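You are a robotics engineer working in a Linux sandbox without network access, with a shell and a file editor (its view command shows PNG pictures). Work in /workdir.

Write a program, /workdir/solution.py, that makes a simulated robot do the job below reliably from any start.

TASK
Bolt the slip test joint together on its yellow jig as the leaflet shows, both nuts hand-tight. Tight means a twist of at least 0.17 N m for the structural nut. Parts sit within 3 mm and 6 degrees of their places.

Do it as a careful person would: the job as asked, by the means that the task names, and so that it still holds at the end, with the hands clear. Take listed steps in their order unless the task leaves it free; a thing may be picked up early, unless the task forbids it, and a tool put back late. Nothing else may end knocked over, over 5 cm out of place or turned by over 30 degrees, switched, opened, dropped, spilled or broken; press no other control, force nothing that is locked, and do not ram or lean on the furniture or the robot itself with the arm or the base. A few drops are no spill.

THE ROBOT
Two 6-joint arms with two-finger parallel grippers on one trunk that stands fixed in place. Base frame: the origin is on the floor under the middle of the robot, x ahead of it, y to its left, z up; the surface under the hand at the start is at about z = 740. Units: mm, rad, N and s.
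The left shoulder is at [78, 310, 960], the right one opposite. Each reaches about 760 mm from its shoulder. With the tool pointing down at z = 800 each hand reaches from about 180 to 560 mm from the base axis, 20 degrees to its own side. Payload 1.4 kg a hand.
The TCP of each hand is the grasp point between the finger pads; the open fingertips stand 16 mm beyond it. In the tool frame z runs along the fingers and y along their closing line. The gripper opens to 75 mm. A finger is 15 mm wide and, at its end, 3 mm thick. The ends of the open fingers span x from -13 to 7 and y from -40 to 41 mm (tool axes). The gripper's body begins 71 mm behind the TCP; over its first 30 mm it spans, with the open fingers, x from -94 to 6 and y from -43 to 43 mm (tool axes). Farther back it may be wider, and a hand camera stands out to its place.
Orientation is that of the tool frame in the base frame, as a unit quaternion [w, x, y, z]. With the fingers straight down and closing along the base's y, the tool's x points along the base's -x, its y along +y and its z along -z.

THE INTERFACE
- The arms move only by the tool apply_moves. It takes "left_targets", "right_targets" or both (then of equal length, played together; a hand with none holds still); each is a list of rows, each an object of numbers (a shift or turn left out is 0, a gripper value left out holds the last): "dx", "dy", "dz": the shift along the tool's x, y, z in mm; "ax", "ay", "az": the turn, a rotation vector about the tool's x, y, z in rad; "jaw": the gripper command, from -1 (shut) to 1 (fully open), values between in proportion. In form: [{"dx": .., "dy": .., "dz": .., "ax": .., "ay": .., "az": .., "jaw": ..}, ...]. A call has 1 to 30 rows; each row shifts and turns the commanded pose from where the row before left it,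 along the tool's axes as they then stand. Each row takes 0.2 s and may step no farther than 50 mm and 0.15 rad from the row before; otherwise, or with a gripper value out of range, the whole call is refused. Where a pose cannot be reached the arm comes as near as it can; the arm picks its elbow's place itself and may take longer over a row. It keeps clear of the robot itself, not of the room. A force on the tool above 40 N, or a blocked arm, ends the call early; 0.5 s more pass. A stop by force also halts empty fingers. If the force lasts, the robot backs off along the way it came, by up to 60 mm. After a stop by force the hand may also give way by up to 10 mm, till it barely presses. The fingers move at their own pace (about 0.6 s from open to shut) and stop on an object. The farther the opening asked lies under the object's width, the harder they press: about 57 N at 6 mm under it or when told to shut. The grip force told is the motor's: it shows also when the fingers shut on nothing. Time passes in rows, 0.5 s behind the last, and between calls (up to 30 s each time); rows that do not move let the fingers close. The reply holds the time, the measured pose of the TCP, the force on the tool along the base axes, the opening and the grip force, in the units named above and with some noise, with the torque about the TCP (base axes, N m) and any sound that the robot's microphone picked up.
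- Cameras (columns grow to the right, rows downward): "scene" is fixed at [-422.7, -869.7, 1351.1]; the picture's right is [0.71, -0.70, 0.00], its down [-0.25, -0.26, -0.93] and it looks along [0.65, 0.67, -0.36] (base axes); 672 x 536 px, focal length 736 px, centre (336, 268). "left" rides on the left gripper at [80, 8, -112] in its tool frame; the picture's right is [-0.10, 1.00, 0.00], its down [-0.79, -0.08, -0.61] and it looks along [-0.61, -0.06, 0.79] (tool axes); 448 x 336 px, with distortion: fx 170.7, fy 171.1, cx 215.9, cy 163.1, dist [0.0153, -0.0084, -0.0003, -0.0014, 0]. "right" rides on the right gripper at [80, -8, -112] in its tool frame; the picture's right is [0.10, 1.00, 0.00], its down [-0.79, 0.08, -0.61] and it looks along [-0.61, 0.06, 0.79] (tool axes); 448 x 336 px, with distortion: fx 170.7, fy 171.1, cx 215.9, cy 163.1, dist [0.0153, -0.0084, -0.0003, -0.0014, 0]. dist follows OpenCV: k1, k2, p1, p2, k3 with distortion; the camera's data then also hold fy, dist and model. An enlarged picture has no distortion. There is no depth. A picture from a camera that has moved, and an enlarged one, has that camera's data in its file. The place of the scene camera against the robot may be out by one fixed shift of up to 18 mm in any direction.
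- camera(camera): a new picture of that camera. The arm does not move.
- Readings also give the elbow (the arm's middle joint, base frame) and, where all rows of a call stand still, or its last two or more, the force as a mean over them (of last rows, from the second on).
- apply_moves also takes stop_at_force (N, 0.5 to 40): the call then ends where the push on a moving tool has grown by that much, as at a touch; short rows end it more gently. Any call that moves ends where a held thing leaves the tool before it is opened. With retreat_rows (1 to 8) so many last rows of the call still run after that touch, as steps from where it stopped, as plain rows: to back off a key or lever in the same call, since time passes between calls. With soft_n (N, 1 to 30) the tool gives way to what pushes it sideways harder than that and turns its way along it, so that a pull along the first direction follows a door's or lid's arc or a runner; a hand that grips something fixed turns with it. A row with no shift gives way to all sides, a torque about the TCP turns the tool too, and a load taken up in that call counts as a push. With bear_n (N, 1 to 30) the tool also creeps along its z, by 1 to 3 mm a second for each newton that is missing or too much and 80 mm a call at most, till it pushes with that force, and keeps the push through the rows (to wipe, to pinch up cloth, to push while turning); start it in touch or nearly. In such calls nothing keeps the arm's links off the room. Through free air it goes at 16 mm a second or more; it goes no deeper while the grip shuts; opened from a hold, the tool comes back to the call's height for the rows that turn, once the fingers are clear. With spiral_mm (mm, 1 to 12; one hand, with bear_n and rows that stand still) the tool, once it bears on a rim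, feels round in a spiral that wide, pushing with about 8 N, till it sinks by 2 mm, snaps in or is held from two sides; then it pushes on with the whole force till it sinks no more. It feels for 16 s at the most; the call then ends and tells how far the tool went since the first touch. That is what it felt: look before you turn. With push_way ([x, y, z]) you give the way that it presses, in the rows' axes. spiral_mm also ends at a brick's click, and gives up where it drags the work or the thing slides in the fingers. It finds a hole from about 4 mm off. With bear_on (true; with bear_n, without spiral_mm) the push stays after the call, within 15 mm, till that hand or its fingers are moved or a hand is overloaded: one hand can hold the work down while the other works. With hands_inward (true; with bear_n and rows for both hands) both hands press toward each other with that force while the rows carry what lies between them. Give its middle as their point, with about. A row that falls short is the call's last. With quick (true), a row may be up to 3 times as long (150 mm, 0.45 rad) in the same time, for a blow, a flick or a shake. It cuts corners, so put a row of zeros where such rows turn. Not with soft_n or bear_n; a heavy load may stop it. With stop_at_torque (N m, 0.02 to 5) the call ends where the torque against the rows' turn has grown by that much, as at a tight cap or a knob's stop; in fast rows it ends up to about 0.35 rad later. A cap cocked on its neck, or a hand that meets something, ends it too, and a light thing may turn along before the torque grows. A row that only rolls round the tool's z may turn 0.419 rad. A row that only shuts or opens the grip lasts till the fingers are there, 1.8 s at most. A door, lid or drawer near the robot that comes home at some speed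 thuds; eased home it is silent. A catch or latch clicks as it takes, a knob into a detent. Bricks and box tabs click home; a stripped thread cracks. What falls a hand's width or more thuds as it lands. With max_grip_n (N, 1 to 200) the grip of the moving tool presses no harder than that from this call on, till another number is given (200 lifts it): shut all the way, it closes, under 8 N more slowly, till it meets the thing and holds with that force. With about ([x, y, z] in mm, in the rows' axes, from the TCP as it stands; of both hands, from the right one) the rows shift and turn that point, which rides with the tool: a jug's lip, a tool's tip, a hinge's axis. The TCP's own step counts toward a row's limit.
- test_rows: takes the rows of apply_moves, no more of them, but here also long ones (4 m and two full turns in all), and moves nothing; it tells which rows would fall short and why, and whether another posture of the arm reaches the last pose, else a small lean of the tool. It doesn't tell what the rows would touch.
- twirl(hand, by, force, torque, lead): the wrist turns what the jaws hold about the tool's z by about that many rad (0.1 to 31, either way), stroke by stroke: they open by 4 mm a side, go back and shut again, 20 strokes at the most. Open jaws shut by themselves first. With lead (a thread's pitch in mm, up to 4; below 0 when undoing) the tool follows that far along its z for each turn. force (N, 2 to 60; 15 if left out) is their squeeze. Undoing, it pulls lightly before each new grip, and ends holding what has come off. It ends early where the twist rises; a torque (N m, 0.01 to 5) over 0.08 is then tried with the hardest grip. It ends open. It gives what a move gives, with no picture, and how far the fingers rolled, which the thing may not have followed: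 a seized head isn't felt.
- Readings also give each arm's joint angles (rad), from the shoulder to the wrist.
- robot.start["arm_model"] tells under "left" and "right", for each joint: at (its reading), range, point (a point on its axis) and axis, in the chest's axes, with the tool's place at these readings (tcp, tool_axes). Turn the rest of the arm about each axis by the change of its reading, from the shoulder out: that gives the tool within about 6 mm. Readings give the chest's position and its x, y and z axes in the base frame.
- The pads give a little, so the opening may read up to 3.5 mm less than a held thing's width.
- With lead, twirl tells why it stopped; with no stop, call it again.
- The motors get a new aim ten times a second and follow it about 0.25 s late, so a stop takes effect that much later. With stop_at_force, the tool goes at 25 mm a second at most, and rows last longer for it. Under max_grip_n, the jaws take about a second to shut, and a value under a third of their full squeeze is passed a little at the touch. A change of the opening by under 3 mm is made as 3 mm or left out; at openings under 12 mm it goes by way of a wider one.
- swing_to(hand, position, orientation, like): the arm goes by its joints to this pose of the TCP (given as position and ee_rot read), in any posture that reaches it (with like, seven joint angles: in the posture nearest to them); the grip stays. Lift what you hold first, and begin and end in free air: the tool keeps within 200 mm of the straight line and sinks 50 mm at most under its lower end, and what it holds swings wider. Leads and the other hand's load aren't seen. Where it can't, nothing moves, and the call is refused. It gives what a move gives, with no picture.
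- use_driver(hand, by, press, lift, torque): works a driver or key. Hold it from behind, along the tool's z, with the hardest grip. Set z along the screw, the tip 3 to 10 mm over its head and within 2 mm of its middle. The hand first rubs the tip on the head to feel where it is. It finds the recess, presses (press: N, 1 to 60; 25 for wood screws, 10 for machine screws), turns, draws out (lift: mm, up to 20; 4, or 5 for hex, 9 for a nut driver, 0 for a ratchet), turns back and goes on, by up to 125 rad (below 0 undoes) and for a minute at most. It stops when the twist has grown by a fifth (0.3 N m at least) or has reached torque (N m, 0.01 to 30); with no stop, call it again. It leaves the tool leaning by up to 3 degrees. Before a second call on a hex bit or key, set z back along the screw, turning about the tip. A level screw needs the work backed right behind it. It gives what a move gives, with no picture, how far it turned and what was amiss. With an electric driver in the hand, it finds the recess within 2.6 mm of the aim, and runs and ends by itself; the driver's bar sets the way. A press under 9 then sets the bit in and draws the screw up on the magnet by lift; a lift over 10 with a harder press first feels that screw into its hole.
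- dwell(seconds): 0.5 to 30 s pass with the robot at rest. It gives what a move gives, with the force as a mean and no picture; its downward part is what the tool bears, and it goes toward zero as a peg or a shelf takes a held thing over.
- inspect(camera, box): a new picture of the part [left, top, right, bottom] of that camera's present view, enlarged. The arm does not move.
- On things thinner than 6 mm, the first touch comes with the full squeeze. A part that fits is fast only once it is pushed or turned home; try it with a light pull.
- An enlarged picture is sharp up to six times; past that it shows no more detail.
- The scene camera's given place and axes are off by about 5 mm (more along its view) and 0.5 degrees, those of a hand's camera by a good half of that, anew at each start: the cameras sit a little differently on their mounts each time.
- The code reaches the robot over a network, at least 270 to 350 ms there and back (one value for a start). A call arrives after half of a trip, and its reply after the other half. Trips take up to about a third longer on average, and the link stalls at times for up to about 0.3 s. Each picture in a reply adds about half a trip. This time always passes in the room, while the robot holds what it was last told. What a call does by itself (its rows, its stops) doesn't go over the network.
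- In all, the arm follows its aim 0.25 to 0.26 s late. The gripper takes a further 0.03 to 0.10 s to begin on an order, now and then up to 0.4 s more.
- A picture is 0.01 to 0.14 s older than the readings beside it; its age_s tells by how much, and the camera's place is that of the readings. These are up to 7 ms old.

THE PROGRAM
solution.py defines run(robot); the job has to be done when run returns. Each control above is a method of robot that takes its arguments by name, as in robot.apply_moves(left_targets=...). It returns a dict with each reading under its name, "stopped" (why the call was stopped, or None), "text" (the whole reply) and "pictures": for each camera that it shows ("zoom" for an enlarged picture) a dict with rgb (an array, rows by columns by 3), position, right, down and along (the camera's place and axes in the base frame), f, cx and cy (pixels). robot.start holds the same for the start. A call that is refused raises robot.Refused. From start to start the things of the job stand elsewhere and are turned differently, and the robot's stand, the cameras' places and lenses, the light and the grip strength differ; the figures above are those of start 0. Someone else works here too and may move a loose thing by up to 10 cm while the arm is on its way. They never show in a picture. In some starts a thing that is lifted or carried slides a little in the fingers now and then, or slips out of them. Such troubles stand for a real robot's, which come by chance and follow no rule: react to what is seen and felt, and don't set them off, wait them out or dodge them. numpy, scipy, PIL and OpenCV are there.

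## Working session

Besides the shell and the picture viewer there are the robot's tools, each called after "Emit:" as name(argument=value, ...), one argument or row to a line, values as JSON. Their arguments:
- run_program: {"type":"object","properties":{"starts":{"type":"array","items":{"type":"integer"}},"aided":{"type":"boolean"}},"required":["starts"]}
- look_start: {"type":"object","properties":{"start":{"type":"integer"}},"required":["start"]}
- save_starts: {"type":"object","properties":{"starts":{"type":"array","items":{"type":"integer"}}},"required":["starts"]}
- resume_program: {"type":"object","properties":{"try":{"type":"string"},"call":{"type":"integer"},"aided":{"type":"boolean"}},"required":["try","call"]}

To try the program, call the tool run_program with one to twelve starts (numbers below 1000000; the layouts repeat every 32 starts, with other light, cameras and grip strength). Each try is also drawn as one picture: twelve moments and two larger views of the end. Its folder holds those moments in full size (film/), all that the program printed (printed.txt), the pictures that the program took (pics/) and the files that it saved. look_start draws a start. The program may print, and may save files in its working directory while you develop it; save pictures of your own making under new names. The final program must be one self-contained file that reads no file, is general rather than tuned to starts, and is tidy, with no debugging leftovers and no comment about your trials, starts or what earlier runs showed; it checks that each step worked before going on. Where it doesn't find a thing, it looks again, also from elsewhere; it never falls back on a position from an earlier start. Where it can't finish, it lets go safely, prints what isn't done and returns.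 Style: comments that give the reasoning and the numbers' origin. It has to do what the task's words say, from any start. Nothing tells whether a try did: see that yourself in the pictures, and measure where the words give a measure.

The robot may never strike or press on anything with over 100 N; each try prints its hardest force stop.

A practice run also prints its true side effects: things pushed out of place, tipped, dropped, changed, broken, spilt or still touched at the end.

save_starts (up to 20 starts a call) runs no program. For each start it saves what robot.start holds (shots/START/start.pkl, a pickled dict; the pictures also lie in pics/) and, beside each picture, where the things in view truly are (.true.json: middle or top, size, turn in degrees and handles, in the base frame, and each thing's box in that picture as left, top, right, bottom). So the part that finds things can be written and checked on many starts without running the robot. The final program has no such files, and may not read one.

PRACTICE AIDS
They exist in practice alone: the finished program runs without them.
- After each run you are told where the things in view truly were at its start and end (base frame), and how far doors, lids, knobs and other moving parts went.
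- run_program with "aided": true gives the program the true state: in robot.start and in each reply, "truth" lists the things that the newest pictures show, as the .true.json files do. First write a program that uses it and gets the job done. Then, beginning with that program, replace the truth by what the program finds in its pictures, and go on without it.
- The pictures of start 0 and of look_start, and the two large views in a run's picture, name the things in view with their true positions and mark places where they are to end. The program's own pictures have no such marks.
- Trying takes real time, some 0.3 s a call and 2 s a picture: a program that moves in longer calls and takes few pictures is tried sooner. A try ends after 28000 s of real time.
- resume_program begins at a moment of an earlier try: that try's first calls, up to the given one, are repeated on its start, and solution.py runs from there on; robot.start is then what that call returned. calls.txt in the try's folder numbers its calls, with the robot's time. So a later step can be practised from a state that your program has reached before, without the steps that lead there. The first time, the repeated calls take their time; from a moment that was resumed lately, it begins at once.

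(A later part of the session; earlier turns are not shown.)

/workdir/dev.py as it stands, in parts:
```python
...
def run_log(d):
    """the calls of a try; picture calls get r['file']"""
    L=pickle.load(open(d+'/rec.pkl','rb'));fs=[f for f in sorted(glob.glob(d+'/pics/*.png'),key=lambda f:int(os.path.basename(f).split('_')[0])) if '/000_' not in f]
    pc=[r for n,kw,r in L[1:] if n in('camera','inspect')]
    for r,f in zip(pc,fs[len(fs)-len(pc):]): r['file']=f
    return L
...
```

Emit:
run_program(
  starts=[260,264,265,266,268,276,281,286],
  aided=true,
)

```text
start 260: the program ran to its end; ended at 990 s after 489 calls; force stops 0; side effects: none; picture: runs/018_start260/film.png
truly, at the start (base frame, mm): cover plate middle [431.0, 284.0, 761.0], turned -89.0 degrees; cover plate middle [511.0, 285.0, 761.0], turned -89.0 degrees; pull plate middle [591.0, 287.0, 763.0], turned 91.0 degrees; pull plate middle [671.0, 289.0, 763.0], turned -89.0 degrees; structural bolt middle [664.0, -72.0, 768.0], turned 146.0 degrees; hardened washer middle [470.0, -185.0, 760.0], turned -90.0 degrees; hardened washer middle [540.0, -185.0, 760.0], turned -90.0 degrees; structural bolt middle [644.0, -331.0, 776.0], turned 167.0 degrees; hardened washer middle [470.0, -255.0, 760.0], turned -90.0 degrees; hardened washer middle [540.0, -255.0, 760.0], turned -90.0 degrees; structural nut middle [490.0, -325.0, 754.0], turned -90.0 degrees; structural nut middle [550.0, -323.0, 754.0], turned 91.0 degrees; yellow duster middle [503.0, 535.0, 756.0], its own corners [[500.0, 508.0, 740.0], [565.0, 472.0, 757.0], [562.0, 596.0, 711.0], [425.0, 555.0, 741.0]], 24% lying open; blue t-shirt middle [611.0, -484.0, 790.0], its own corners (two of the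 hem, then the upper outer ends) [[653.0, -388.0, 746.0], [635.0, -418.0, 745.0], [571.0, -387.0, 774.0], [585.0, -389.0, 748.0]], the middle of its top edge [590.0, -540.0, 825.0], 12% lying open; laundry tub middle [605.0, -488.0, 780.0], turned -90.0 degrees; bolt board middle [560.0, -255.0, 750.0], turned -90.0 degrees
truly, at the end (base frame, mm): cover plate middle [551.0, 0.0, 789.0], turned -90.0 degrees; cover plate middle [549.0, 0.0, 773.0], turned -90.0 degrees; pull plate middle [551.0, 63.0, 781.0], turned 90.0 degrees; pull plate middle [550.0, -63.0, 781.0], turned -90.0 degrees; structural bolt middle [550.0, -30.0, 784.0], turned 150.0 degrees; hardened washer middle [550.0, 30.0, 794.0], turned -112.0 degrees; structural bolt middle [550.0, 30.0, 784.0], turned -148.0 degrees; hardened washer middle [334.0, -75.0, 754.0], turned -158.0 degrees; structural nut middle [490.0, -325.0, 754.0], turned -90.0 degrees; structural nut middle [550.0, -323.0, 754.0], turned 91.0 degrees; yellow duster middle [503.0, 535.0, 756.0], its own corners [[500.0, 508.0, 740.0], [565.0, 472.0, 757.0], [562.0, 596.0, 711.0], [425.0, 555.0, 741.0]], 24% lying open; blue t-shirt middle [611.0, -484.0, 790.0], its own corners (two of the hem, then the upper outer ends) [[653.0, -388.0, 746.0], [635.0, -418.0, 745.0], [571.0, -387.0, 774.0], [585.0, -389.0, 748.0]], the middle of its top edge [590.0, -540.0, 825.0], 12% lying open; laundry tub middle [605.0, -488.0, 780.0], turned -90.0 degrees; plate board middle [551.0, 286.0, 749.0], turned -89.0 degrees; bolt board middle [560.0, -255.0, 750.0], turned -90.0 degrees
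Stopped: no washer is to be seen. Not done: washer, nut, nut

start 264: the program ran to its end; ended at 1590 s after 690 calls; force stops 0; side effects: none; picture: runs/018_start264/film.png
truly, at the start (base frame, mm): cover plate middle [427.0, 319.0, 761.0], turned -97.0 degrees; cover plate middle [507.0, 308.0, 761.0], turned -97.0 degrees; pull plate middle [586.0, 298.0, 763.0], turned 83.0 degrees; pull plate middle [665.0, 288.0, 763.0], turned -97.0 degrees; structural bolt middle [726.0, -264.0, 768.0], turned -69.0 degrees; hardened washer middle [465.0, -135.0, 760.0], turned -88.0 degrees; hardened washer middle [535.0, -133.0, 760.0], turned -88.0 degrees; structural bolt middle [369.0, -160.0, 768.0], turned -127.0 degrees; hardened washer middle [467.0, -205.0, 760.0], turned -88.0 degrees; hardened washer middle [537.0, -202.0, 760.0], turned -88.0 degrees; structural nut middle [524.0, -277.0, 754.0], turned -118.0 degrees; structural nut middle [580.0, -271.0, 754.0], turned -88.0 degrees; blue t-shirt middle [611.0, -434.0, 790.0], its own corners (two of the hem, then the upper outer ends) [[653.0, -338.0, 746.0], [635.0, -368.0, 745.0], [571.0, -337.0, 774.0], [585.0, -339.0, 748.0]], the middle of its top edge [590.0, -490.0, 825.0], 12% lying open; laundry tub middle [605.0, -438.0, 780.0], turned -90.0 degrees; slip joint jig middle [550.0, 50.0, 762.0], turned -90.0 degrees; plate board middle [546.0, 303.0, 749.0], turned -97.0 degrees
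truly, at the end (base frame, mm): cover plate middle [551.0, 50.0, 789.0], turned 90.0 degrees; cover plate middle [551.0, 51.0, 773.0], turned 90.0 degrees; pull plate middle [551.0, 112.0, 781.0], turned 90.0 degrees; pull plate middle [551.0, -12.0, 781.0], turned -90.0 degrees; structural bolt middle [550.0, 20.0, 784.0], turned -34.0 degrees; hardened washer middle [550.0, 80.0, 794.0], turned -93.0 degrees; structural bolt middle [550.0, 80.0, 784.0], turned -94.0 degrees; hardened washer middle [550.0, 20.0, 794.0], turned 8.0 degrees; structural nut middle [550.0, 20.0, 803.0], turned -47.0 degrees; structural nut middle [550.0, 80.0, 803.0], turned -44.0 degrees; yellow duster middle [503.0, 585.0, 756.0], its own corners [[500.0, 558.0, 740.0], [565.0, 522.0, 757.0], [562.0, 646.0, 711.0], [425.0, 605.0, 741.0]], 24% lying open; plate board middle [546.0, 303.0, 749.0], turned -97.0 degrees

start 265: the program ran to its end; ended at 1446 s after 614 calls; force stops 0; side effects: none; picture: runs/018_start265/film.png
truly, at the start (base frame, mm): cover plate middle [429.0, 233.0, 761.0], turned -85.0 degrees; cover plate middle [509.0, 240.0, 761.0], turned -85.0 degrees; pull plate middle [589.0, 246.0, 763.0], turned 95.0 degrees; pull plate middle [668.0, 253.0, 763.0], turned -85.0 degrees; structural bolt middle [386.0, -224.0, 768.0], turned 49.0 degrees; hardened washer middle [470.0, -185.0, 760.0], turned -90.0 degrees; hardened washer middle [540.0, -185.0, 760.0], turned -90.0 degrees; structural bolt middle [641.0, -179.0, 776.0], turned 69.0 degrees; hardened washer middle [470.0, -255.0, 760.0], turned -90.0 degrees; hardened washer middle [540.0, -255.0, 760.0], turned -90.0 degrees; structural nut middle [490.0, -325.0,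 754.0], turned -90.0 degrees; structural nut middle [572.0, -334.0, 754.0], turned -95.0 degrees; yellow duster middle [503.0, 535.0, 756.0], its own corners [[500.0, 508.0, 740.0], [565.0, 472.0, 757.0], [562.0, 596.0, 711.0], [425.0, 555.0, 741.0]], 24% lying open; blue t-shirt middle [611.0, -484.0, 790.0], its own corners (two of the hem, then the upper outer ends) [[653.0, -388.0, 746.0], [635.0, -418.0, 745.0], [571.0, -387.0, 774.0], [585.0, -389.0, 748.0]], the middle of its top edge [590.0, -540.0, 825.0], 12% lying open; laundry tub middle [605.0, -488.0, 780.0], turned -90.0 degrees; bolt board middle [560.0, -255.0, 750.0], turned -90.0 degrees
truly, at the end (base frame, mm): cover plate middle [551.0, 0.0, 789.0], turned -90.0 degrees; cover plate middle [550.0, 1.0, 773.0], turned -91.0 degrees; pull plate middle [550.0, 62.0, 781.0], turned 90.0 degrees; pull plate middle [551.0, -62.0, 781.0], turned -90.0 degrees; structural bolt middle [550.0, -30.0, 784.0], turned 146.0 degrees; hardened washer middle [550.0, -30.0, 794.0], turned -55.0 degrees; structural bolt middle [550.0, 30.0, 784.0], turned 86.0 degrees; hardened washer middle [550.0, 30.0, 794.0], turned -13.0 degrees; structural nut middle [550.0, 30.0, 803.0], turned 7.0 degrees; structural nut middle [550.0, -30.0, 803.0], turned 13.0 degrees; yellow duster middle [503.0, 535.0, 756.0], its own corners [[500.0, 508.0, 740.0], [565.0, 472.0, 757.0], [562.0, 596.0, 711.0], [425.0, 555.0, 741.0]], 24% lying open; plate board middle [549.0, 243.0, 749.0], turned -85.0 degrees

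start 266: the program did not end by itself; ended at 490 s after 249 calls; force stops 0; side effects: none; picture: runs/018_start266/film.png
truly, at the start (base frame, mm): cover plate middle [426.0, 322.0, 761.0], turned -100.0 degrees; cover plate middle [505.0, 307.0, 761.0], turned -100.0 degrees; pull plate middle [584.0, 293.0, 763.0], turned 80.0 degrees; pull plate middle [663.0, 279.0, 763.0], turned -100.0 degrees; structural bolt middle [751.0, -278.0, 768.0], turned 169.0 degrees; hardened washer middle [481.0, -195.0, 760.0], turned -90.0 degrees; hardened washer middle [551.0, -195.0, 760.0], turned -90.0 degrees; structural bolt middle [665.0, -204.0, 776.0], turned 10.0 degrees; hardened washer middle [481.0, -265.0, 760.0], turned -90.0 degrees; hardened washer middle [551.0, -265.0, 760.0], turned -90.0 degrees; structural nut middle [507.0, -317.0, 754.0], turned -35.0 degrees; structural nut middle [592.0, -334.0, 754.0], turned -90.0 degrees; blue t-shirt middle [611.0, -484.0, 790.0], its own corners (two of the hem, then the upper outer ends) [[653.0, -388.0, 746.0], [635.0, -418.0, 745.0], [571.0, -387.0, 774.0], [585.0, -389.0, 748.0]], the middle of its top edge [590.0, -540.0, 825.0], 12% lying open; laundry tub middle [605.0, -488.0, 780.0], turned -90.0 degrees; slip joint jig middle [550.0, 0.0, 762.0], turned -90.0 degrees; bolt board middle [571.0, -264.0, 750.0], turned -90.0 degrees
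truly, at the end (base frame, mm): cover plate middle [426.0, 322.0, 761.0], turned -100.0 degrees; cover plate middle [551.0, 1.0, 773.0], turned 90.0 degrees; pull plate middle [550.0, 62.0, 781.0], turned 90.0 degrees; pull plate middle [401.0, 81.0, 745.0], turned -150.0 degrees; structural bolt middle [550.0, -30.0, 784.0], turned -150.0 degrees; hardened washer middle [551.0, -195.0, 760.0], turned -90.0 degrees; structural bolt middle [550.0, 30.0, 784.0], turned 30.0 degrees; structural nut middle [507.0, -317.0, 754.0], turned -35.0 degrees; structural nut middle [592.0, -334.0, 754.0], turned -90.0 degrees; slip joint jig middle [550.0, 0.0, 762.0], turned -90.0 degrees; plate board middle [544.0, 300.0, 749.0], turned -100.0 degrees; bolt board middle [571.0, -264.0, 750.0], turned -90.0 degrees; blue t-shirt middle [611.0, -484.0, 790.0], its own corners (two of the hem, then the upper outer ends) [[653.0, -388.0, 746.0], [635.0, -418.0, 745.0], [571.0, -387.0, 774.0], [585.0, -389.0, 748.0]], the middle of its top edge [590.0, -540.0, 825.0], 12% lying open; laundry tub middle [605.0, -488.0, 780.0], turned -90.0 degrees; slip joint leaflet middle [824.0, -23.0, 873.0], turned -90.0 degrees

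start 268: the program ran to its end; ended at 1600 s after 673 calls; force stops 0; side effects: none; picture: runs/018_start268/film.png
truly, at the start (base frame, mm): cover plate middle [440.0, 318.0, 761.0], turned -90.0 degrees; cover plate middle [520.0, 318.0, 761.0], turned -90.0 degrees; pull plate middle [600.0, 318.0, 763.0], turned 90.0 degrees; pull plate middle [680.0, 318.0, 763.0], turned -90.0 degrees; structural bolt middle [396.0, -277.0, 768.0], turned -112.0 degrees; hardened washer middle [481.0, -127.0, 760.0], turned -90.0 degrees; hardened washer middle [551.0, -127.0, 760.0], turned -90.0 degrees; structural bolt middle [416.0, -207.0, 768.0], turned 27.0 degrees; hardened washer middle [480.0, -197.0, 760.0], turned -90.0 degrees; hardened washer middle [550.0, -197.0, 760.0], turned -90.0 degrees; structural nut middle [500.0, -267.0, 754.0], turned -90.0 degrees; structural nut middle [590.0, -267.0, 754.0], turned -90.0 degrees; yellow duster middle [503.0, 585.0, 756.0], its own corners [[500.0, 558.0, 740.0], [565.0, 522.0, 757.0], [562.0, 646.0, 711.0], [425.0, 605.0, 741.0]], 24% lying open; blue t-shirt middle [611.0, -434.0, 790.0], its own corners (two of the hem, then the upper outer ends) [[653.0, -338.0, 746.0], [635.0, -368.0, 745.0], [571.0, -337.0, 774.0], [585.0, -339.0, 748.0]], the middle of its top edge [590.0, -490.0, 825.0], 12% lying open; laundry tub middle [605.0, -438.0, 780.0], turned -90.0 degrees; bolt board middle [570.0, -197.0, 750.0], turned -90.0 degrees
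truly, at the end (base frame, mm): cover plate middle [550.0, 51.0, 789.0], turned 90.0 degrees; cover plate middle [550.0, 50.0, 773.0], turned 90.0 degrees; pull plate middle [550.0, 112.0, 781.0], turned 90.0 degrees; pull plate middle [550.0, -12.0, 781.0], turned -90.0 degrees; structural bolt middle [550.0, 20.0, 784.0], turned 27.0 degrees; hardened washer middle [550.0, 80.0, 794.0], turned -58.0 degrees; structural bolt middle [550.0, 80.0, 784.0], turned 26.0 degrees; hardened washer middle [550.0, 20.0, 794.0], turned -98.0 degrees; structural nut middle [550.0, 20.0, 803.0], turned -31.0 degrees; structural nut middle [550.0, 80.0, 803.0], turned -36.0 degrees; yellow duster middle [503.0, 585.0, 756.0], its own corners [[500.0, 558.0, 740.0], [565.0, 522.0, 757.0], [562.0, 646.0, 711.0], [425.0, 605.0, 741.0]], 24% lying open; blue t-shirt middle [611.0, -434.0, 790.0], its own corners (two of the hem, then the upper outer ends) [[653.0, -338.0, 746.0], [635.0, -368.0, 745.0], [571.0, -337.0, 774.0], [585.0, -339.0, 748.0]], the middle of its top edge [590.0, -490.0, 825.0], 12% lying open; plate board middle [560.0, 318.0, 749.0], turned -90.0 degrees; laundry tub middle [605.0, -438.0, 780.0], turned -90.0 degrees

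start 276: the program ran to its end; ended at 1686 s after 729 calls; force stops 0; side effects: none; picture: runs/018_start276/film.png
truly, at the start (base frame, mm): cover plate middle [430.0, 272.0, 761.0], turned -92.0 degrees; cover plate middle [510.0, 270.0, 761.0], turned -92.0 degrees; pull plate middle [590.0, 268.0, 763.0], turned 88.0 degrees; pull plate middle [670.0, 266.0, 763.0], turned -92.0 degrees; structural bolt middle [733.0, -263.0, 768.0], turned -159.0 degrees; hardened washer middle [470.0, -185.0, 760.0], turned -90.0 degrees; hardened washer middle [540.0, -185.0, 760.0], turned -90.0 degrees; structural bolt middle [655.0, -116.0, 768.0], turned -44.0 degrees; hardened washer middle [470.0, -255.0, 760.0], turned -90.0 degrees; hardened washer middle [540.0, -255.0, 760.0], turned -90.0 degrees; structural nut middle [527.0, -324.0, 754.0], turned 88.0 degrees; structural nut middle [580.0, -325.0, 754.0], turned -90.0 degrees; plate board middle [550.0, 269.0, 749.0], turned -92.0 degrees; slip joint jig middle [550.0, 0.0, 762.0], turned -90.0 degrees; blue t-shirt middle [611.0, -484.0, 790.0], its own corners (two of the hem, then the upper outer ends) [[653.0, -388.0, 746.0], [635.0, -418.0, 745.0], [571.0, -387.0, 774.0], [585.0, -389.0, 748.0]], the middle of its top edge [590.0, -540.0, 825.0], 12% lying open; laundry tub middle [605.0, -488.0, 780.0], turned -90.0 degrees
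truly, at the end (base frame, mm): cover plate middle [550.0, 1.0, 789.0], turned -90.0 degrees; cover plate middle [550.0, 1.0, 773.0], turned -90.0 degrees; pull plate middle [550.0, 63.0, 781.0], turned 90.0 degrees; pull plate middle [550.0, -61.0, 781.0], turned -90.0 degrees; structural bolt middle [550.0, -30.0, 784.0], turned 147.0 degrees; structural bolt middle [550.0, 30.0, 784.0], turned -34.0 degrees; hardened washer middle [550.0, -30.0, 794.0], turned -36.0 degrees; hardened washer middle [550.0, 30.0, 794.0], turned -83.0 degrees; structural nut middle [550.0, -30.0, 803.0], turned 146.0 degrees; structural nut middle [550.0, 30.0, 803.0], turned -39.0 degrees; yellow duster middle [503.0, 535.0, 756.0], its own corners [[500.0, 508.0, 740.0], [565.0, 472.0, 757.0], [562.0, 596.0, 711.0], [425.0, 555.0, 741.0]], 24% lying open; blue t-shirt middle [611.0, -484.0, 790.0], its own corners (two of the hem, then the upper outer ends) [[653.0, -388.0, 746.0], [635.0, -418.0, 745.0], [571.0, -387.0, 774.0], [585.0, -389.0, 748.0]], the middle of its top edge [590.0, -540.0, 825.0], 12% lying open; laundry tub middle [605.0, -488.0, 780.0], turned -90.0 degrees; plate board middle [550.0, 269.0, 749.0], turned -92.0 degrees; bolt board middle [560.0, -255.0, 750.0], turned -90.0 degrees

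start 281: the program ran to its end; ended at 979 s after 450 calls; force stops 14, the hardest at 81 N; side effects: none; picture: runs/018_start281/film.png
truly, at the start (base frame, mm): cover plate middle [434.0, 246.0, 761.0], turned -91.0 degrees; cover plate middle [514.0, 245.0, 761.0], turned -91.0 degrees; pull plate middle [594.0, 244.0, 763.0], turned 89.0 degrees; pull plate middle [674.0, 243.0, 763.0], turned -91.0 degrees; structural bolt middle [644.0, -341.0, 776.0], turned 29.0 degrees; hardened washer middle [470.0, -185.0, 760.0], turned -90.0 degrees; hardened washer middle [540.0, -185.0, 760.0], turned -90.0 degrees; structural bolt middle [380.0, -318.0, 768.0], turned -97.0 degrees; hardened washer middle [470.0, -255.0, 760.0], turned -90.0 degrees; hardened washer middle [540.0, -255.0, 760.0], turned -90.0 degrees; structural nut middle [490.0, -325.0, 754.0], turned -90.0 degrees; structural nut middle [580.0, -325.0, 754.0], turned -90.0 degrees; yellow duster middle [503.0, 535.0, 756.0], its own corners [[500.0, 508.0, 740.0], [565.0, 472.0, 757.0], [562.0, 596.0, 711.0], [425.0, 555.0, 741.0]], 24% lying open; blue t-shirt middle [611.0, -484.0, 790.0], its own corners (two of the hem, then the upper outer ends) [[653.0, -388.0, 746.0], [635.0, -418.0, 745.0], [571.0, -387.0, 774.0], [585.0, -389.0, 748.0]], the middle of its top edge [590.0, -540.0, 825.0], 12% lying open; laundry tub middle [605.0, -488.0, 780.0], turned -90.0 degrees; bolt board middle [560.0, -255.0, 750.0], turned -90.0 degrees
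truly, at the end (base frame, mm): cover plate middle [551.0, -1.0, 789.0], turned -90.0 degrees; cover plate middle [550.0, 0.0, 773.0], turned -91.0 degrees; pull plate middle [550.0, 61.0, 781.0], turned 91.0 degrees; pull plate middle [550.0, -61.0, 781.0], turned -89.0 degrees; structural bolt middle [550.0, 30.0, 784.0], turned 90.0 degrees; hardened washer middle [551.0, -30.0, 768.0], turned -49.0 degrees; structural bolt middle [550.0, -30.0, 784.0], turned -150.0 degrees; hardened washer middle [550.0, -30.0, 794.0], turned -38.0 degrees; hardened washer middle [551.0, 29.0, 794.0], turned -80.0 degrees; structural nut middle [490.0, -325.0, 754.0], turned -90.0 degrees; structural nut middle [550.0, 30.0, 808.0], turned -163.0 degrees; slip joint jig middle [550.0, 0.0, 762.0], turned -90.0 degrees; bolt board middle [560.0, -255.0, 750.0], turned -90.0 degrees; slip joint leaflet middle [815.0, 0.0, 873.0], turned -90.0 degrees; plate board middle [554.0, 244.0, 749.0], turned -91.0 degrees; yellow duster middle [503.0, 535.0, 756.0], its own corners [[500.0, 508.0, 740.0], [565.0, 472.0, 757.0], [562.0, 596.0, 711.0], [425.0, 555.0, 741.0]], 24% lying open
Stopped: stopped in row 3 (right hand): the force on the tool passed its limit at 40 N (the readings are from after the stop); the commanded pose is now the measured one. Not done: nut, nut

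start 286: the program ran to its end; ended at 1556 s after 665 calls; force stops 0; side effects: none; picture: runs/018_start286/film.png
truly, at the start (base frame, mm): cover plate middle [433.0, 245.0, 761.0], turned -89.0 degrees; cover plate middle [513.0, 247.0, 761.0], turned -89.0 degrees; pull plate middle [593.0, 248.0, 763.0], turned 91.0 degrees; pull plate middle [673.0, 249.0, 763.0], turned -89.0 degrees; structural bolt middle [609.0, -187.0, 776.0], turned -90.0 degrees; hardened washer middle [470.0, -185.0, 760.0], turned -90.0 degrees; hardened washer middle [540.0, -185.0, 760.0], turned -90.0 degrees; structural bolt middle [655.0, -74.0, 768.0], turned 178.0 degrees; hardened washer middle [470.0, -255.0, 760.0], turned -90.0 degrees; hardened washer middle [540.0, -255.0, 760.0], turned -90.0 degrees; structural nut middle [490.0, -325.0, 754.0], turned -90.0 degrees; structural nut middle [566.0, -331.0, 754.0], turned 31.0 degrees; plate board middle [553.0, 247.0, 749.0], turned -89.0 degrees; slip joint jig middle [550.0, 0.0, 762.0], turned -90.0 degrees; blue t-shirt middle [611.0, -484.0, 790.0], its own corners (two of the hem, then the upper outer ends) [[653.0, -388.0, 746.0], [635.0, -418.0, 745.0], [571.0, -387.0, 774.0], [585.0, -389.0, 748.0]], the middle of its top edge [590.0, -540.0, 825.0], 12% lying open; laundry tub middle [605.0, -488.0, 780.0], turned -90.0 degrees
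truly, at the end (base frame, mm): cover plate middle [550.0, 1.0, 789.0], turned -90.0 degrees; cover plate middle [550.0, 1.0, 773.0], turned -91.0 degrees; pull plate middle [550.0, 62.0, 781.0], turned 90.0 degrees; pull plate middle [551.0, -62.0, 781.0], turned -90.0 degrees; structural bolt middle [550.0, 30.0, 784.0], turned -94.0 degrees; hardened washer middle [550.0, 30.0, 794.0], turned -94.0 degrees; structural bolt middle [550.0, -30.0, 784.0], turned -153.0 degrees; hardened washer middle [550.0, -30.0, 794.0], turned -11.0 degrees; structural nut middle [550.0, 30.0, 803.0], turned 9.0 degrees; structural nut middle [550.0, -30.0, 803.0], turned 75.0 degrees; yellow duster middle [503.0, 535.0, 756.0], its own corners [[500.0, 508.0, 740.0], [565.0, 472.0, 757.0], [562.0, 596.0, 711.0], [425.0, 555.0, 741.0]], 24% lying open; plate board middle [553.0, 247.0, 749.0], turned -89.0 degrees
```

```bash
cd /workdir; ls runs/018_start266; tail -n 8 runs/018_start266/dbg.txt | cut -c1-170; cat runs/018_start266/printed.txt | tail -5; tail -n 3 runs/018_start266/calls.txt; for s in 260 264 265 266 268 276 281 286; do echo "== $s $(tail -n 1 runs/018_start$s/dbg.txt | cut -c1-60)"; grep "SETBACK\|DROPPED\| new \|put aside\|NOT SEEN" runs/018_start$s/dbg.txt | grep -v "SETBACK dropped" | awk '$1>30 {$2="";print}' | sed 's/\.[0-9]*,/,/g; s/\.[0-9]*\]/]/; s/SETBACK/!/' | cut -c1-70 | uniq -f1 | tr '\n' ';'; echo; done
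```

```text
calls.txt
ck0.pkl
ck5.pkl
dbg.txt
film
film.png
pics
printed.txt
solution.py
243  479.5    measure tray q 0.89 n 23 [0.0, 0.0, -0.1, 0.0, 0.0, 0.0] chi 0.21
243  479.5    measure rack q 0.74 n 159 [-0.5, -0.1, -0.2, 0.1, 0.2, -0.0] chi 1.04
245  482.4    held q 0.9 n 445 [0.0, -0.0, -0.3, 0.4, 0.2, 0.1] slide 0.3 *
245  482.4   at 10.0 miss [-0.3, -2.0, -2.1, -0.0, 0.0, 0.1] lead [2.5, -1.0, 3.5, -0.0, -0.9, -0.1] F [-0.2, -0.8, -2.6]
249  489.1    identify pull plate [1.11, 0.92, 0.62]
249  489.1    measure pull plate q 0.93 n 457 [0.6, 0.4, -2.8, -0.1, 0.0, -0.6] chi 1.61
249  489.1 take pull plate [399.63, 76.67, 747.42] right cost 3.26 ht 29/47 skew [0.0, 0.0] 
249  489.1  travel left [270.0, 450.0, 1000.0] [0, 0, 0, 0, 100, 100]
247 486.6 s apply_moves
248 489.1 s apply_moves
249 489.4 s inspect
== 260 489  990.3 end; real 1980 s, cpu 277 s
101  ! the washer lies otherwise than thought;305  DROPPED washer [546, -34, 828] over;
== 264 690 1590.0 end; real 3550 s, cpu 311 s
68  DROPPED bolt [548, 19, 805] over;212  DROPPED pull plate [539, 332, 826];217  new pull plate q 0.86 [544, 314, 762] 9.0 0.06;228  ! stopped in row 7 (left hand): the held thing left the tool; the;233  new pull plate q 0.89 [536, 243, 762] 9.0 0.05;281  DROPPED cover plate [548, 57, 831] over;289  ! the washer lies otherwise than thought;334  DROPPED washer [456, -222, 824];351  new washer q 0.76 [459, -218, 757] 7.66 30.09 fallen;387  DROPPED nut [552, -269, 820];392  new nut q 0.72 [567, -269, 754] 0.0 0.0;
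== 265 614 1445.7 end; real 3245 s, cpu 300 s
77  ! the washer lies otherwise than thought;92  DROPPED washer [518, -200, 826];99  new washer q 0.86 [525, -192, 757] 0.21 27.85 fallen;102  ! the washer lies otherwise than thought;193  ! stopped in row 7 (left hand): the held thing left the tool; the;198  new pull plate q 0.9 [581, 255, 763] -161.92 0.01;
== 266 249  489.1  travel left [270.0, 450.0, 1000.0] [0, 0, 0, 0, 
36  DROPPED bolt [643, -210, 836];41  new bolt q 0.74 [654, -208, 775] 40.76 0.01;112  ! the washer lies otherwise than thought;
== 268 673 1599.7 end; real 3462 s, cpu 292 s
56  ! stopped in row 7 (right hand): the held thing left the tool; the;61  new bolt q 0.61 [350, -301, 750] -45.84 95.32;134  ! the washer lies otherwise than thought;
== 276 729 1685.7 end; real 3980 s, cpu 344 s
83  DROPPED bolt [552, -34, 830] over;94  new bolt q 0.67 [564, -6, 769] 176.4 102.17 fallen;141  ! the washer lies otherwise than thought;269  DROPPED pull plate [553, 302, 830];275  new pull plate q 0.92 [561, 261, 761] 9.0 0.04;331  ! the washer lies otherwise than thought;
== 281 450  978.7 end; real 2133 s, cpu 244 s
70  DROPPED bolt [550, -26, 810] over;110  ! the washer doesn't go down;428  ! stopped in row 1 (right hand): the force on the tool passed its;430  ! stopped in row 2 (right hand): the force on the tool passed its;432  ! stopped in row 4 (right hand): the force on the tool passed its;434  ! stopped in row 5 (right hand): the force on the tool passed its;436  ! stopped in row 3 (right hand): the force on the tool passed its;437  ! stopped in row 4 (right hand): the force on the tool passed its;438  ! stopped in row 5 (right hand): the arm was blocked; the command;440  ! stopped in row 4 (right hand): the force on the tool passed its;441  ! stopped in row 5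 (right hand): the force on the tool passed its;442  ! stopped in row 3 (right hand): the force on the tool passed its;443  ! stopped in row 4 (right hand): the force on the tool passed its;444  ! stopped in row 3 (right hand): the force on the tool passed its;
== 286 665 1556.1 end; real 3481 s, cpu 312 s
47  ! the bolt doesn't go down;116  ! the washer lies otherwise than thought;213  ! stopped in row 7 (left hand): the held thing left the tool; the;218  new pull plate q 0.77 [553, 253, 763] 9.0 0.1;276  ! the washer lies otherwise than thought;289  DROPPED washer [453, -171, 824];294  new washer q 0.8 [428, -169, 742] 0.0 0.02;489  DROPPED nut [557, -309, 819];494  new nut q 0.67 [562, -321, 753] 0.0 0.0;630  ! right hand out of reach, approached as far as the arm can;
```

```bash
cd /workdir && for s in 264 265 268 276 286; do echo -n "$s: "; grep PROBE runs/018_start$s/dbg.txt | awk '{printf "%s:%s/%s ", $4,$6,$8}'; echo; done; n=$(grep -n "offer nut" runs/018_start281/dbg.txt | head -1 | cut -d: -f1); tail -n +$n runs/018_start281/dbg.txt | grep -v "measure\|slide 3\|slide 12\|SETBACK stopped" | sed 's/ (the readings are.*measured one//; s/stopped in row/row/' | cut -c1-175 | head -48
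```

```text
264: 0:0.0/0.15 1:0.8/-0.18 2:1.6/-0.39 3:2.7/-0.20 4:3.6/-0.23 5:4.6/-0.22 6:5.5/-0.18 7:6.5/-0.07 8:7.4/-0.19 10:9.4/-0.24 12:10.7/-0.31 14:11.0/-0.09 17:11.2/-0.18 20:11.5/-0.18 
265: 0:0.0/0.12 1:0.5/-0.10 2:1.2/-0.18 3:2.1/-0.19 4:3.1/-0.19 5:4.3/-0.12 6:5.3/-0.19 7:6.3/-0.18 8:7.3/-0.09 10:9.6/0.05 12:10.1/-0.09 14:10.2/0.04 17:10.4/-0.06 20:10.4/-0.02 
268: 0:0.0/-0.08 1:0.4/-0.25 2:1.6/-0.22 3:2.5/-0.23 4:3.3/-0.24 5:4.5/-0.18 6:5.6/-0.19 7:6.6/-0.23 8:7.4/-0.19 10:9.7/-0.19 12:11.6/-0.16 14:13.8/-0.14 17:16.8/-0.13 20:19.9/-0.14 
276: 0:0.0/0.04 1:0.3/-0.19 2:0.6/-0.27 3:1.2/-0.33 4:2.1/-0.32 5:3.4/-0.38 6:4.2/-0.29 7:5.1/-0.33 8:5.8/-0.27 10:8.3/-0.19 12:10.3/-0.20 14:13.0/-0.21 17:15.7/-0.24 20:19.0/-0.14 
286: 0:0.0/0.21 1:0.6/0.10 2:1.6/-0.11 3:2.5/-0.13 4:3.3/-0.13 5:4.7/-0.14 6:5.5/-0.14 7:6.4/-0.10 8:7.6/-0.10 10:9.7/-0.25 12:10.3/-0.17 14:10.4/-0.11 17:10.6/-0.16 0:0.0/-0.01 1:1.2/-0.33 2:1.9/-0.36 3:2.5/-0.20 4:3.5/-0.18 5:4.2/-0.35 6:4.3/-0.12 7:4.9/-0.14 8:5.4/-0.18 10:5.7/-0.17 12:6.4/-0.27 14:6.6/-0.27 17:7.1/-0.23 20:7.4/-0.18 
340  699.6 offer nut 30 cost 0.29 ht 68/35 margin 1.04
340  699.6  travel right [549.03, 28.76, 865.71] [0, 0, 0, 0, 0, 0]
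343  708.4    held q 0.89 n 163 [-1.3, 0.3, 2.6, 1.2, -1.3, 0.8] slide 0.3 *
345  712.5    held q 0.86 n 206 [-1.3, 0.2, 2.3, 0.6, -0.2, 0.2] slide 0.3 *
345  712.5   at 33.3 miss [1.5, 0.7, -1.3, 0.1, 0.6, 0.2] lead [-0.6, -0.2, -2.6, -0.2, -0.1, 0.5] F [-10.0, -5.7, -0.5]
347  715.6    held q 0.86 n 221 [-1.4, 0.2, 2.4, -0.0, -0.2, -0.1] slide 0.3 *
347  715.6   at 22.3 miss [-0.5, -1.0, -0.0, -0.4, 0.1, -0.1] lead [0.7, -0.2, -3.5, -0.1, 0.1, 0.4] F [-12.3, -5.7, -0.8]
349  720.0    held q 0.82 n 245 [-0.9, 0.1, 1.7, 0.4, -0.1, 0.3] slide 0.3 *
349  720.0   lowered to 11.3 off [0.18, 0.1, 11.71] lean 0.47 enough 14.3 F [-5.2, -3.1, 2.8] TRUE [551, 30, 814] y-19 t1
350  727.0   stroke 75.0 miss [-2.0, 0.3, -2.1, 0.0, 0.3, -1.0] F [6.3, 5.3, 4.1] M [-0.21, 0.1, 0.11]
351  728.5  regrip right 55/45 cost 6.85 75.0
353  732.7   nut True [-0.09, 0.05, 11.56] lean 0.34 yaw -2.63 TRUE [550, 30, 814] y-93 t0 TRUE [550, 0, 762] y-90 t0
353  732.7   back, miss [1.5, -0.4, 0.8, -0.2, -0.2, 1.8]
354  735.6   shut 23.0 [1.3, -0.3, 1.5, -0.2, -0.2, 1.8] F [0.6, 0.2, 0.0] M [0.02, 0.03, -0.03]
355  741.0   stroke 75.0 miss [0.3, 0.8, -0.1, -0.3, -0.2, -0.6] F [-5.4, -7.4, 0.7] M [0.07, -0.11, 0.05]
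356  742.7   turned -74.5 False
356  742.7  regrip right 42/45 cost 8.28 60.0
358  746.1   nut True [0.02, -0.01, 11.11] lean 1.02 yaw -77.75 TRUE [550, 30, 814] y-169 t0 TRUE [550, 0, 762] y-90 t0
358  746.1   back, miss [0.1, 0.7, -1.6, -0.4, 0.1, -0.7]
359  749.6   shut 23.0 [0.3, 0.7, -1.1, -0.4, 0.0, -0.7] F [4.2, 2.3, 2.5] M [-0.17, 0.21, -0.04]
360  754.2   stroke 60.0 miss [-1.2, -0.1, -1.3, 0.1, 0.2, -0.6] F [-1.0, -1.0, 3.7] M [0.04, 0.0, 0.07]
361  755.8   turned -59.52 False
361  755.8  regrip right 42/45 cost 8.28 60.0
363  759.8   nut True [0.04, -0.02, 10.71] lean 1.09 yaw -135.86 TRUE [550, 30, 813] y133 t0 TRUE [550, 0, 762] y-90 t0
363  759.8   back, miss [-0.9, -0.9, -1.8, -0.1, 0.1, 1.4]
364  763.3   shut 23.0 [-0.8, -0.8, -1.5, -0.2, 0.1, 1.4] F [2.6, 1.2, 2.6] M [-0.14, 0.12, -0.02]
365  766.6   stroke 60.0 miss [0.1, -0.6, 0.2, -0.3, 0.0, -0.9] F [-2.0, -3.3, 0.4] M [0.06, 0.0, 0.09]
366  768.1   turned -59.08 False
366  768.1  regrip right 45/39 cost 8.21 60.0
368  771.8   nut True [0.02, 0.01, 10.33] lean 0.99 yaw 164.19 TRUE [550, 30, 813] y74 t0 TRUE [550, 0, 762] y-90 t0
368  771.8   back, miss [-0.9, 0.4, -1.8, -0.2, 0.1, -0.7]
369  774.8   shut 23.0 [-1.2, 0.1, -1.5, -0.1, -0.0, -0.9] F [-6.2, -3.9, 0.7] M [0.05, -0.09, -0.01]
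370  778.2   stroke 60.0 miss [-0.5, -0.6, 0.6, -0.1, 0.1, -0.8] F [-9.0, -8.9, -0.9] M [0.02, -0.1, 0.08]
371  779.7   turned -59.31 False
371  779.7  regrip right 44/40 cost 8.22 60.0
373  783.2   nut True [0.01, 0.03, 10.07] lean 0.95 yaw 105.27 TRUE [550, 30, 813] y16 t0 TRUE [550, 0, 762] y-90 t0
373  783.2   back, miss [0.7, -0.2, 0.1, 0.2, 0.2, 0.4]
374  785.9   shut 23.0 [1.4, 0.1, 1.9, 0.2, 0.0, 0.2] F [-2.4, -1.9, 1.5] M [-0.01, 0.1, 0.0]
375  789.6   stroke 60.0 miss [1.1, -0.4, 2.4, -0.1, -0.7, -0.8] F [-10.4, -11.2, 0.8] M [0.2, -0.03, 0.12]
376  791.1   turned -59.36 False
376  791.1  regrip right 45/40 cost 8.15 60.0
378  794.6   nut True [-0.03, 0.04, 9.63] lean 0.75 yaw 46.81 TRUE [550, 30, 812] y-44 t0 TRUE [550, 0, 762] y-90 t0
378  794.6   back, miss [-1.2, 0.3, -1.9, -0.1, 0.0, 0.8]
379  797.5   shut 23.0 [-0.9, 0.3, -1.1, -0.2, 0.1, 0.8] F [-6.7, -2.3, 2.4] M [-0.1, -0.06, -0.05]
380  800.9   stroke 60.0 miss [-0.7, -0.1, -0.0, -0.2, 0.1, -0.8] F [7.8, 8.7, 2.7] M [-0.15, 0.19, 0.06]
381  802.4   turned -59.27 False
381  802.4  regrip right 47/56 cost 7.7 75.0
383  805.8   nut True [-0.05, 0.09, 9.23] lean 0.94 yaw -13.16 TRUE [550, 30, 812] y-103 t0 TRUE [550, 0, 762] y-90 t0
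```

```bash
cd /workdir && awk '$1>=412 && $1<=440' runs/018_start281/dbg.txt | grep -v "measure\|slide 3\|slide 12\|SETBACK stopped" | sed 's/ (the readings are.*measured one//; s/stopped in row/row/; s/TRUE \[550, 0, 762.*//; s/the force on the tool passed its limit//' | cut -c1-175 | head -48; python - <<'E'
from dev import *
L=run_log('runs/018_start281')
for n in range(420,431):
    k,kw,r=L[n]
    if k=='apply_moves': print(n,len(kw['right_targets']),r['right_position'],r['right_joint angles'],r['right_contact_force'],r['right_gripper_width'])
E
```

```text
412  883.7   stroke 120.0 miss [-0.4, 0.6, 0.9, -0.1, -0.5, -0.5] F [-6.5, -9.4, -0.3] M [0.09, -0.09, 0.03]
413  885.2   turned -119.75 False
413  885.2  regrip right 95/53 cost 5.01 120.0
415  890.0   nut True [-0.01, 0.01, 6.27] lean 0.63 yaw 156.35 TRUE [550, 30, 809] y66 t0 
415  890.0   back, miss [-0.3, 0.0, -0.4, 0.1, -0.1, 1.0]
416  892.9   shut 23.0 [-1.0, 0.1, -0.5, -0.0, 0.0, 0.6] F [-10.1, -2.5, 0.7] M [-0.07, -0.11, -0.08]
417  898.1   stroke 120.0 miss [-1.2, 1.1, 0.7, 0.0, -0.7, -0.9] F [-5.7, -9.0, 0.4] M [0.04, -0.09, 0.05]
418  899.6   turned -119.41 False
418  899.6  regrip right 96/57 cost 5.22 120.0
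420  904.6   nut True [0.1, 0.03, 5.8] lean 0.54 yaw 37.12 TRUE [550, 30, 808] y-53 t0 
420  904.6   back, miss [-1.4, 2.1, 0.4, 0.2, -0.1, 0.4]
422  909.6   shut 23.0 [-0.9, 0.6, 0.7, 0.0, -0.3, -0.5] F [7.5, 1.9, 1.0] M [-0.11, -0.03, -0.08]
423  914.8   stroke 120.0 miss [1.1, -0.5, 1.5, -0.4, -0.5, -1.0] F [-5.7, -6.6, 0.1] M [0.11, -0.08, 0.14]
424  916.3   turned -119.35 False
424  916.3  regrip right 97/57 cost 5.38 120.0
426  921.4   nut True [-0.13, -0.02, 5.14] lean 0.71 yaw -76.27 TRUE [550, 30, 808] y-172 t0 
426  921.4   back, miss [-0.0, 1.3, -1.2, -0.0, -0.1, 6.1]
439  952.5   HALTED right hand out of reach, approached as far as the arm can [-9.6, 3.0, 0.4] [0.41, -1.07, 0.0]
439  952.5  regrip right 43/40 cost 8.26 60.0
421 1 [548.7, 32.5, 832.1] [0.403, 1.112, 0.0, 0.934, 0.585, 0.616, -1.014] [2.9, 0.8, 1.5] 44.1
422 1 [547.5, 33.0, 832.3] [0.405, 1.11, 0.0, 0.937, 0.586, 0.614, -1.019] [7.5, 1.9, 1.0] 23.0
423 20 [535.6, 50.7, 835.6] [0.813, 1.005, 0.0, 1.133, 0.4, 2.452, 1.028] [-5.7, -6.6, 0.1] 23.0
424 1 [536.5, 50.6, 836.5] [0.813, 1.009, 0.0, 1.122, 0.408, 2.457, 1.035] [-4.4, -7.0, 0.8] 44.1
425 18 [547.6, 30.4, 831.7] [0.4, 1.112, 0.0, 0.934, 0.599, 0.613, -1.028] [-11.4, -3.0, 1.0] 44.1
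427 2 [561.5, 38.1, 844.5] [0.394, 1.299, 0.0, 0.517, 0.908, 0.555, -1.232] [-9.0, -3.1, 8.1] 44.1
428 1 [566.3, 42.6, 839.8] [0.375, 1.325, 0.0, 0.55, 0.81, 0.429, -1.278] [12.4, 3.4, -0.2] 26.5
429 1 [566.1, 43.0, 841.1] [0.375, 1.321, 0.0, 0.555, 0.808, 0.426, -1.286] [-31.6, -7.3, -5.4] 41.0
430 8 [565.1, 42.1, 839.3] [0.374, 1.323, 0.0, 0.555, 0.815, 0.424, -1.29] [12.3, 3.3, -3.1] 41.0
```

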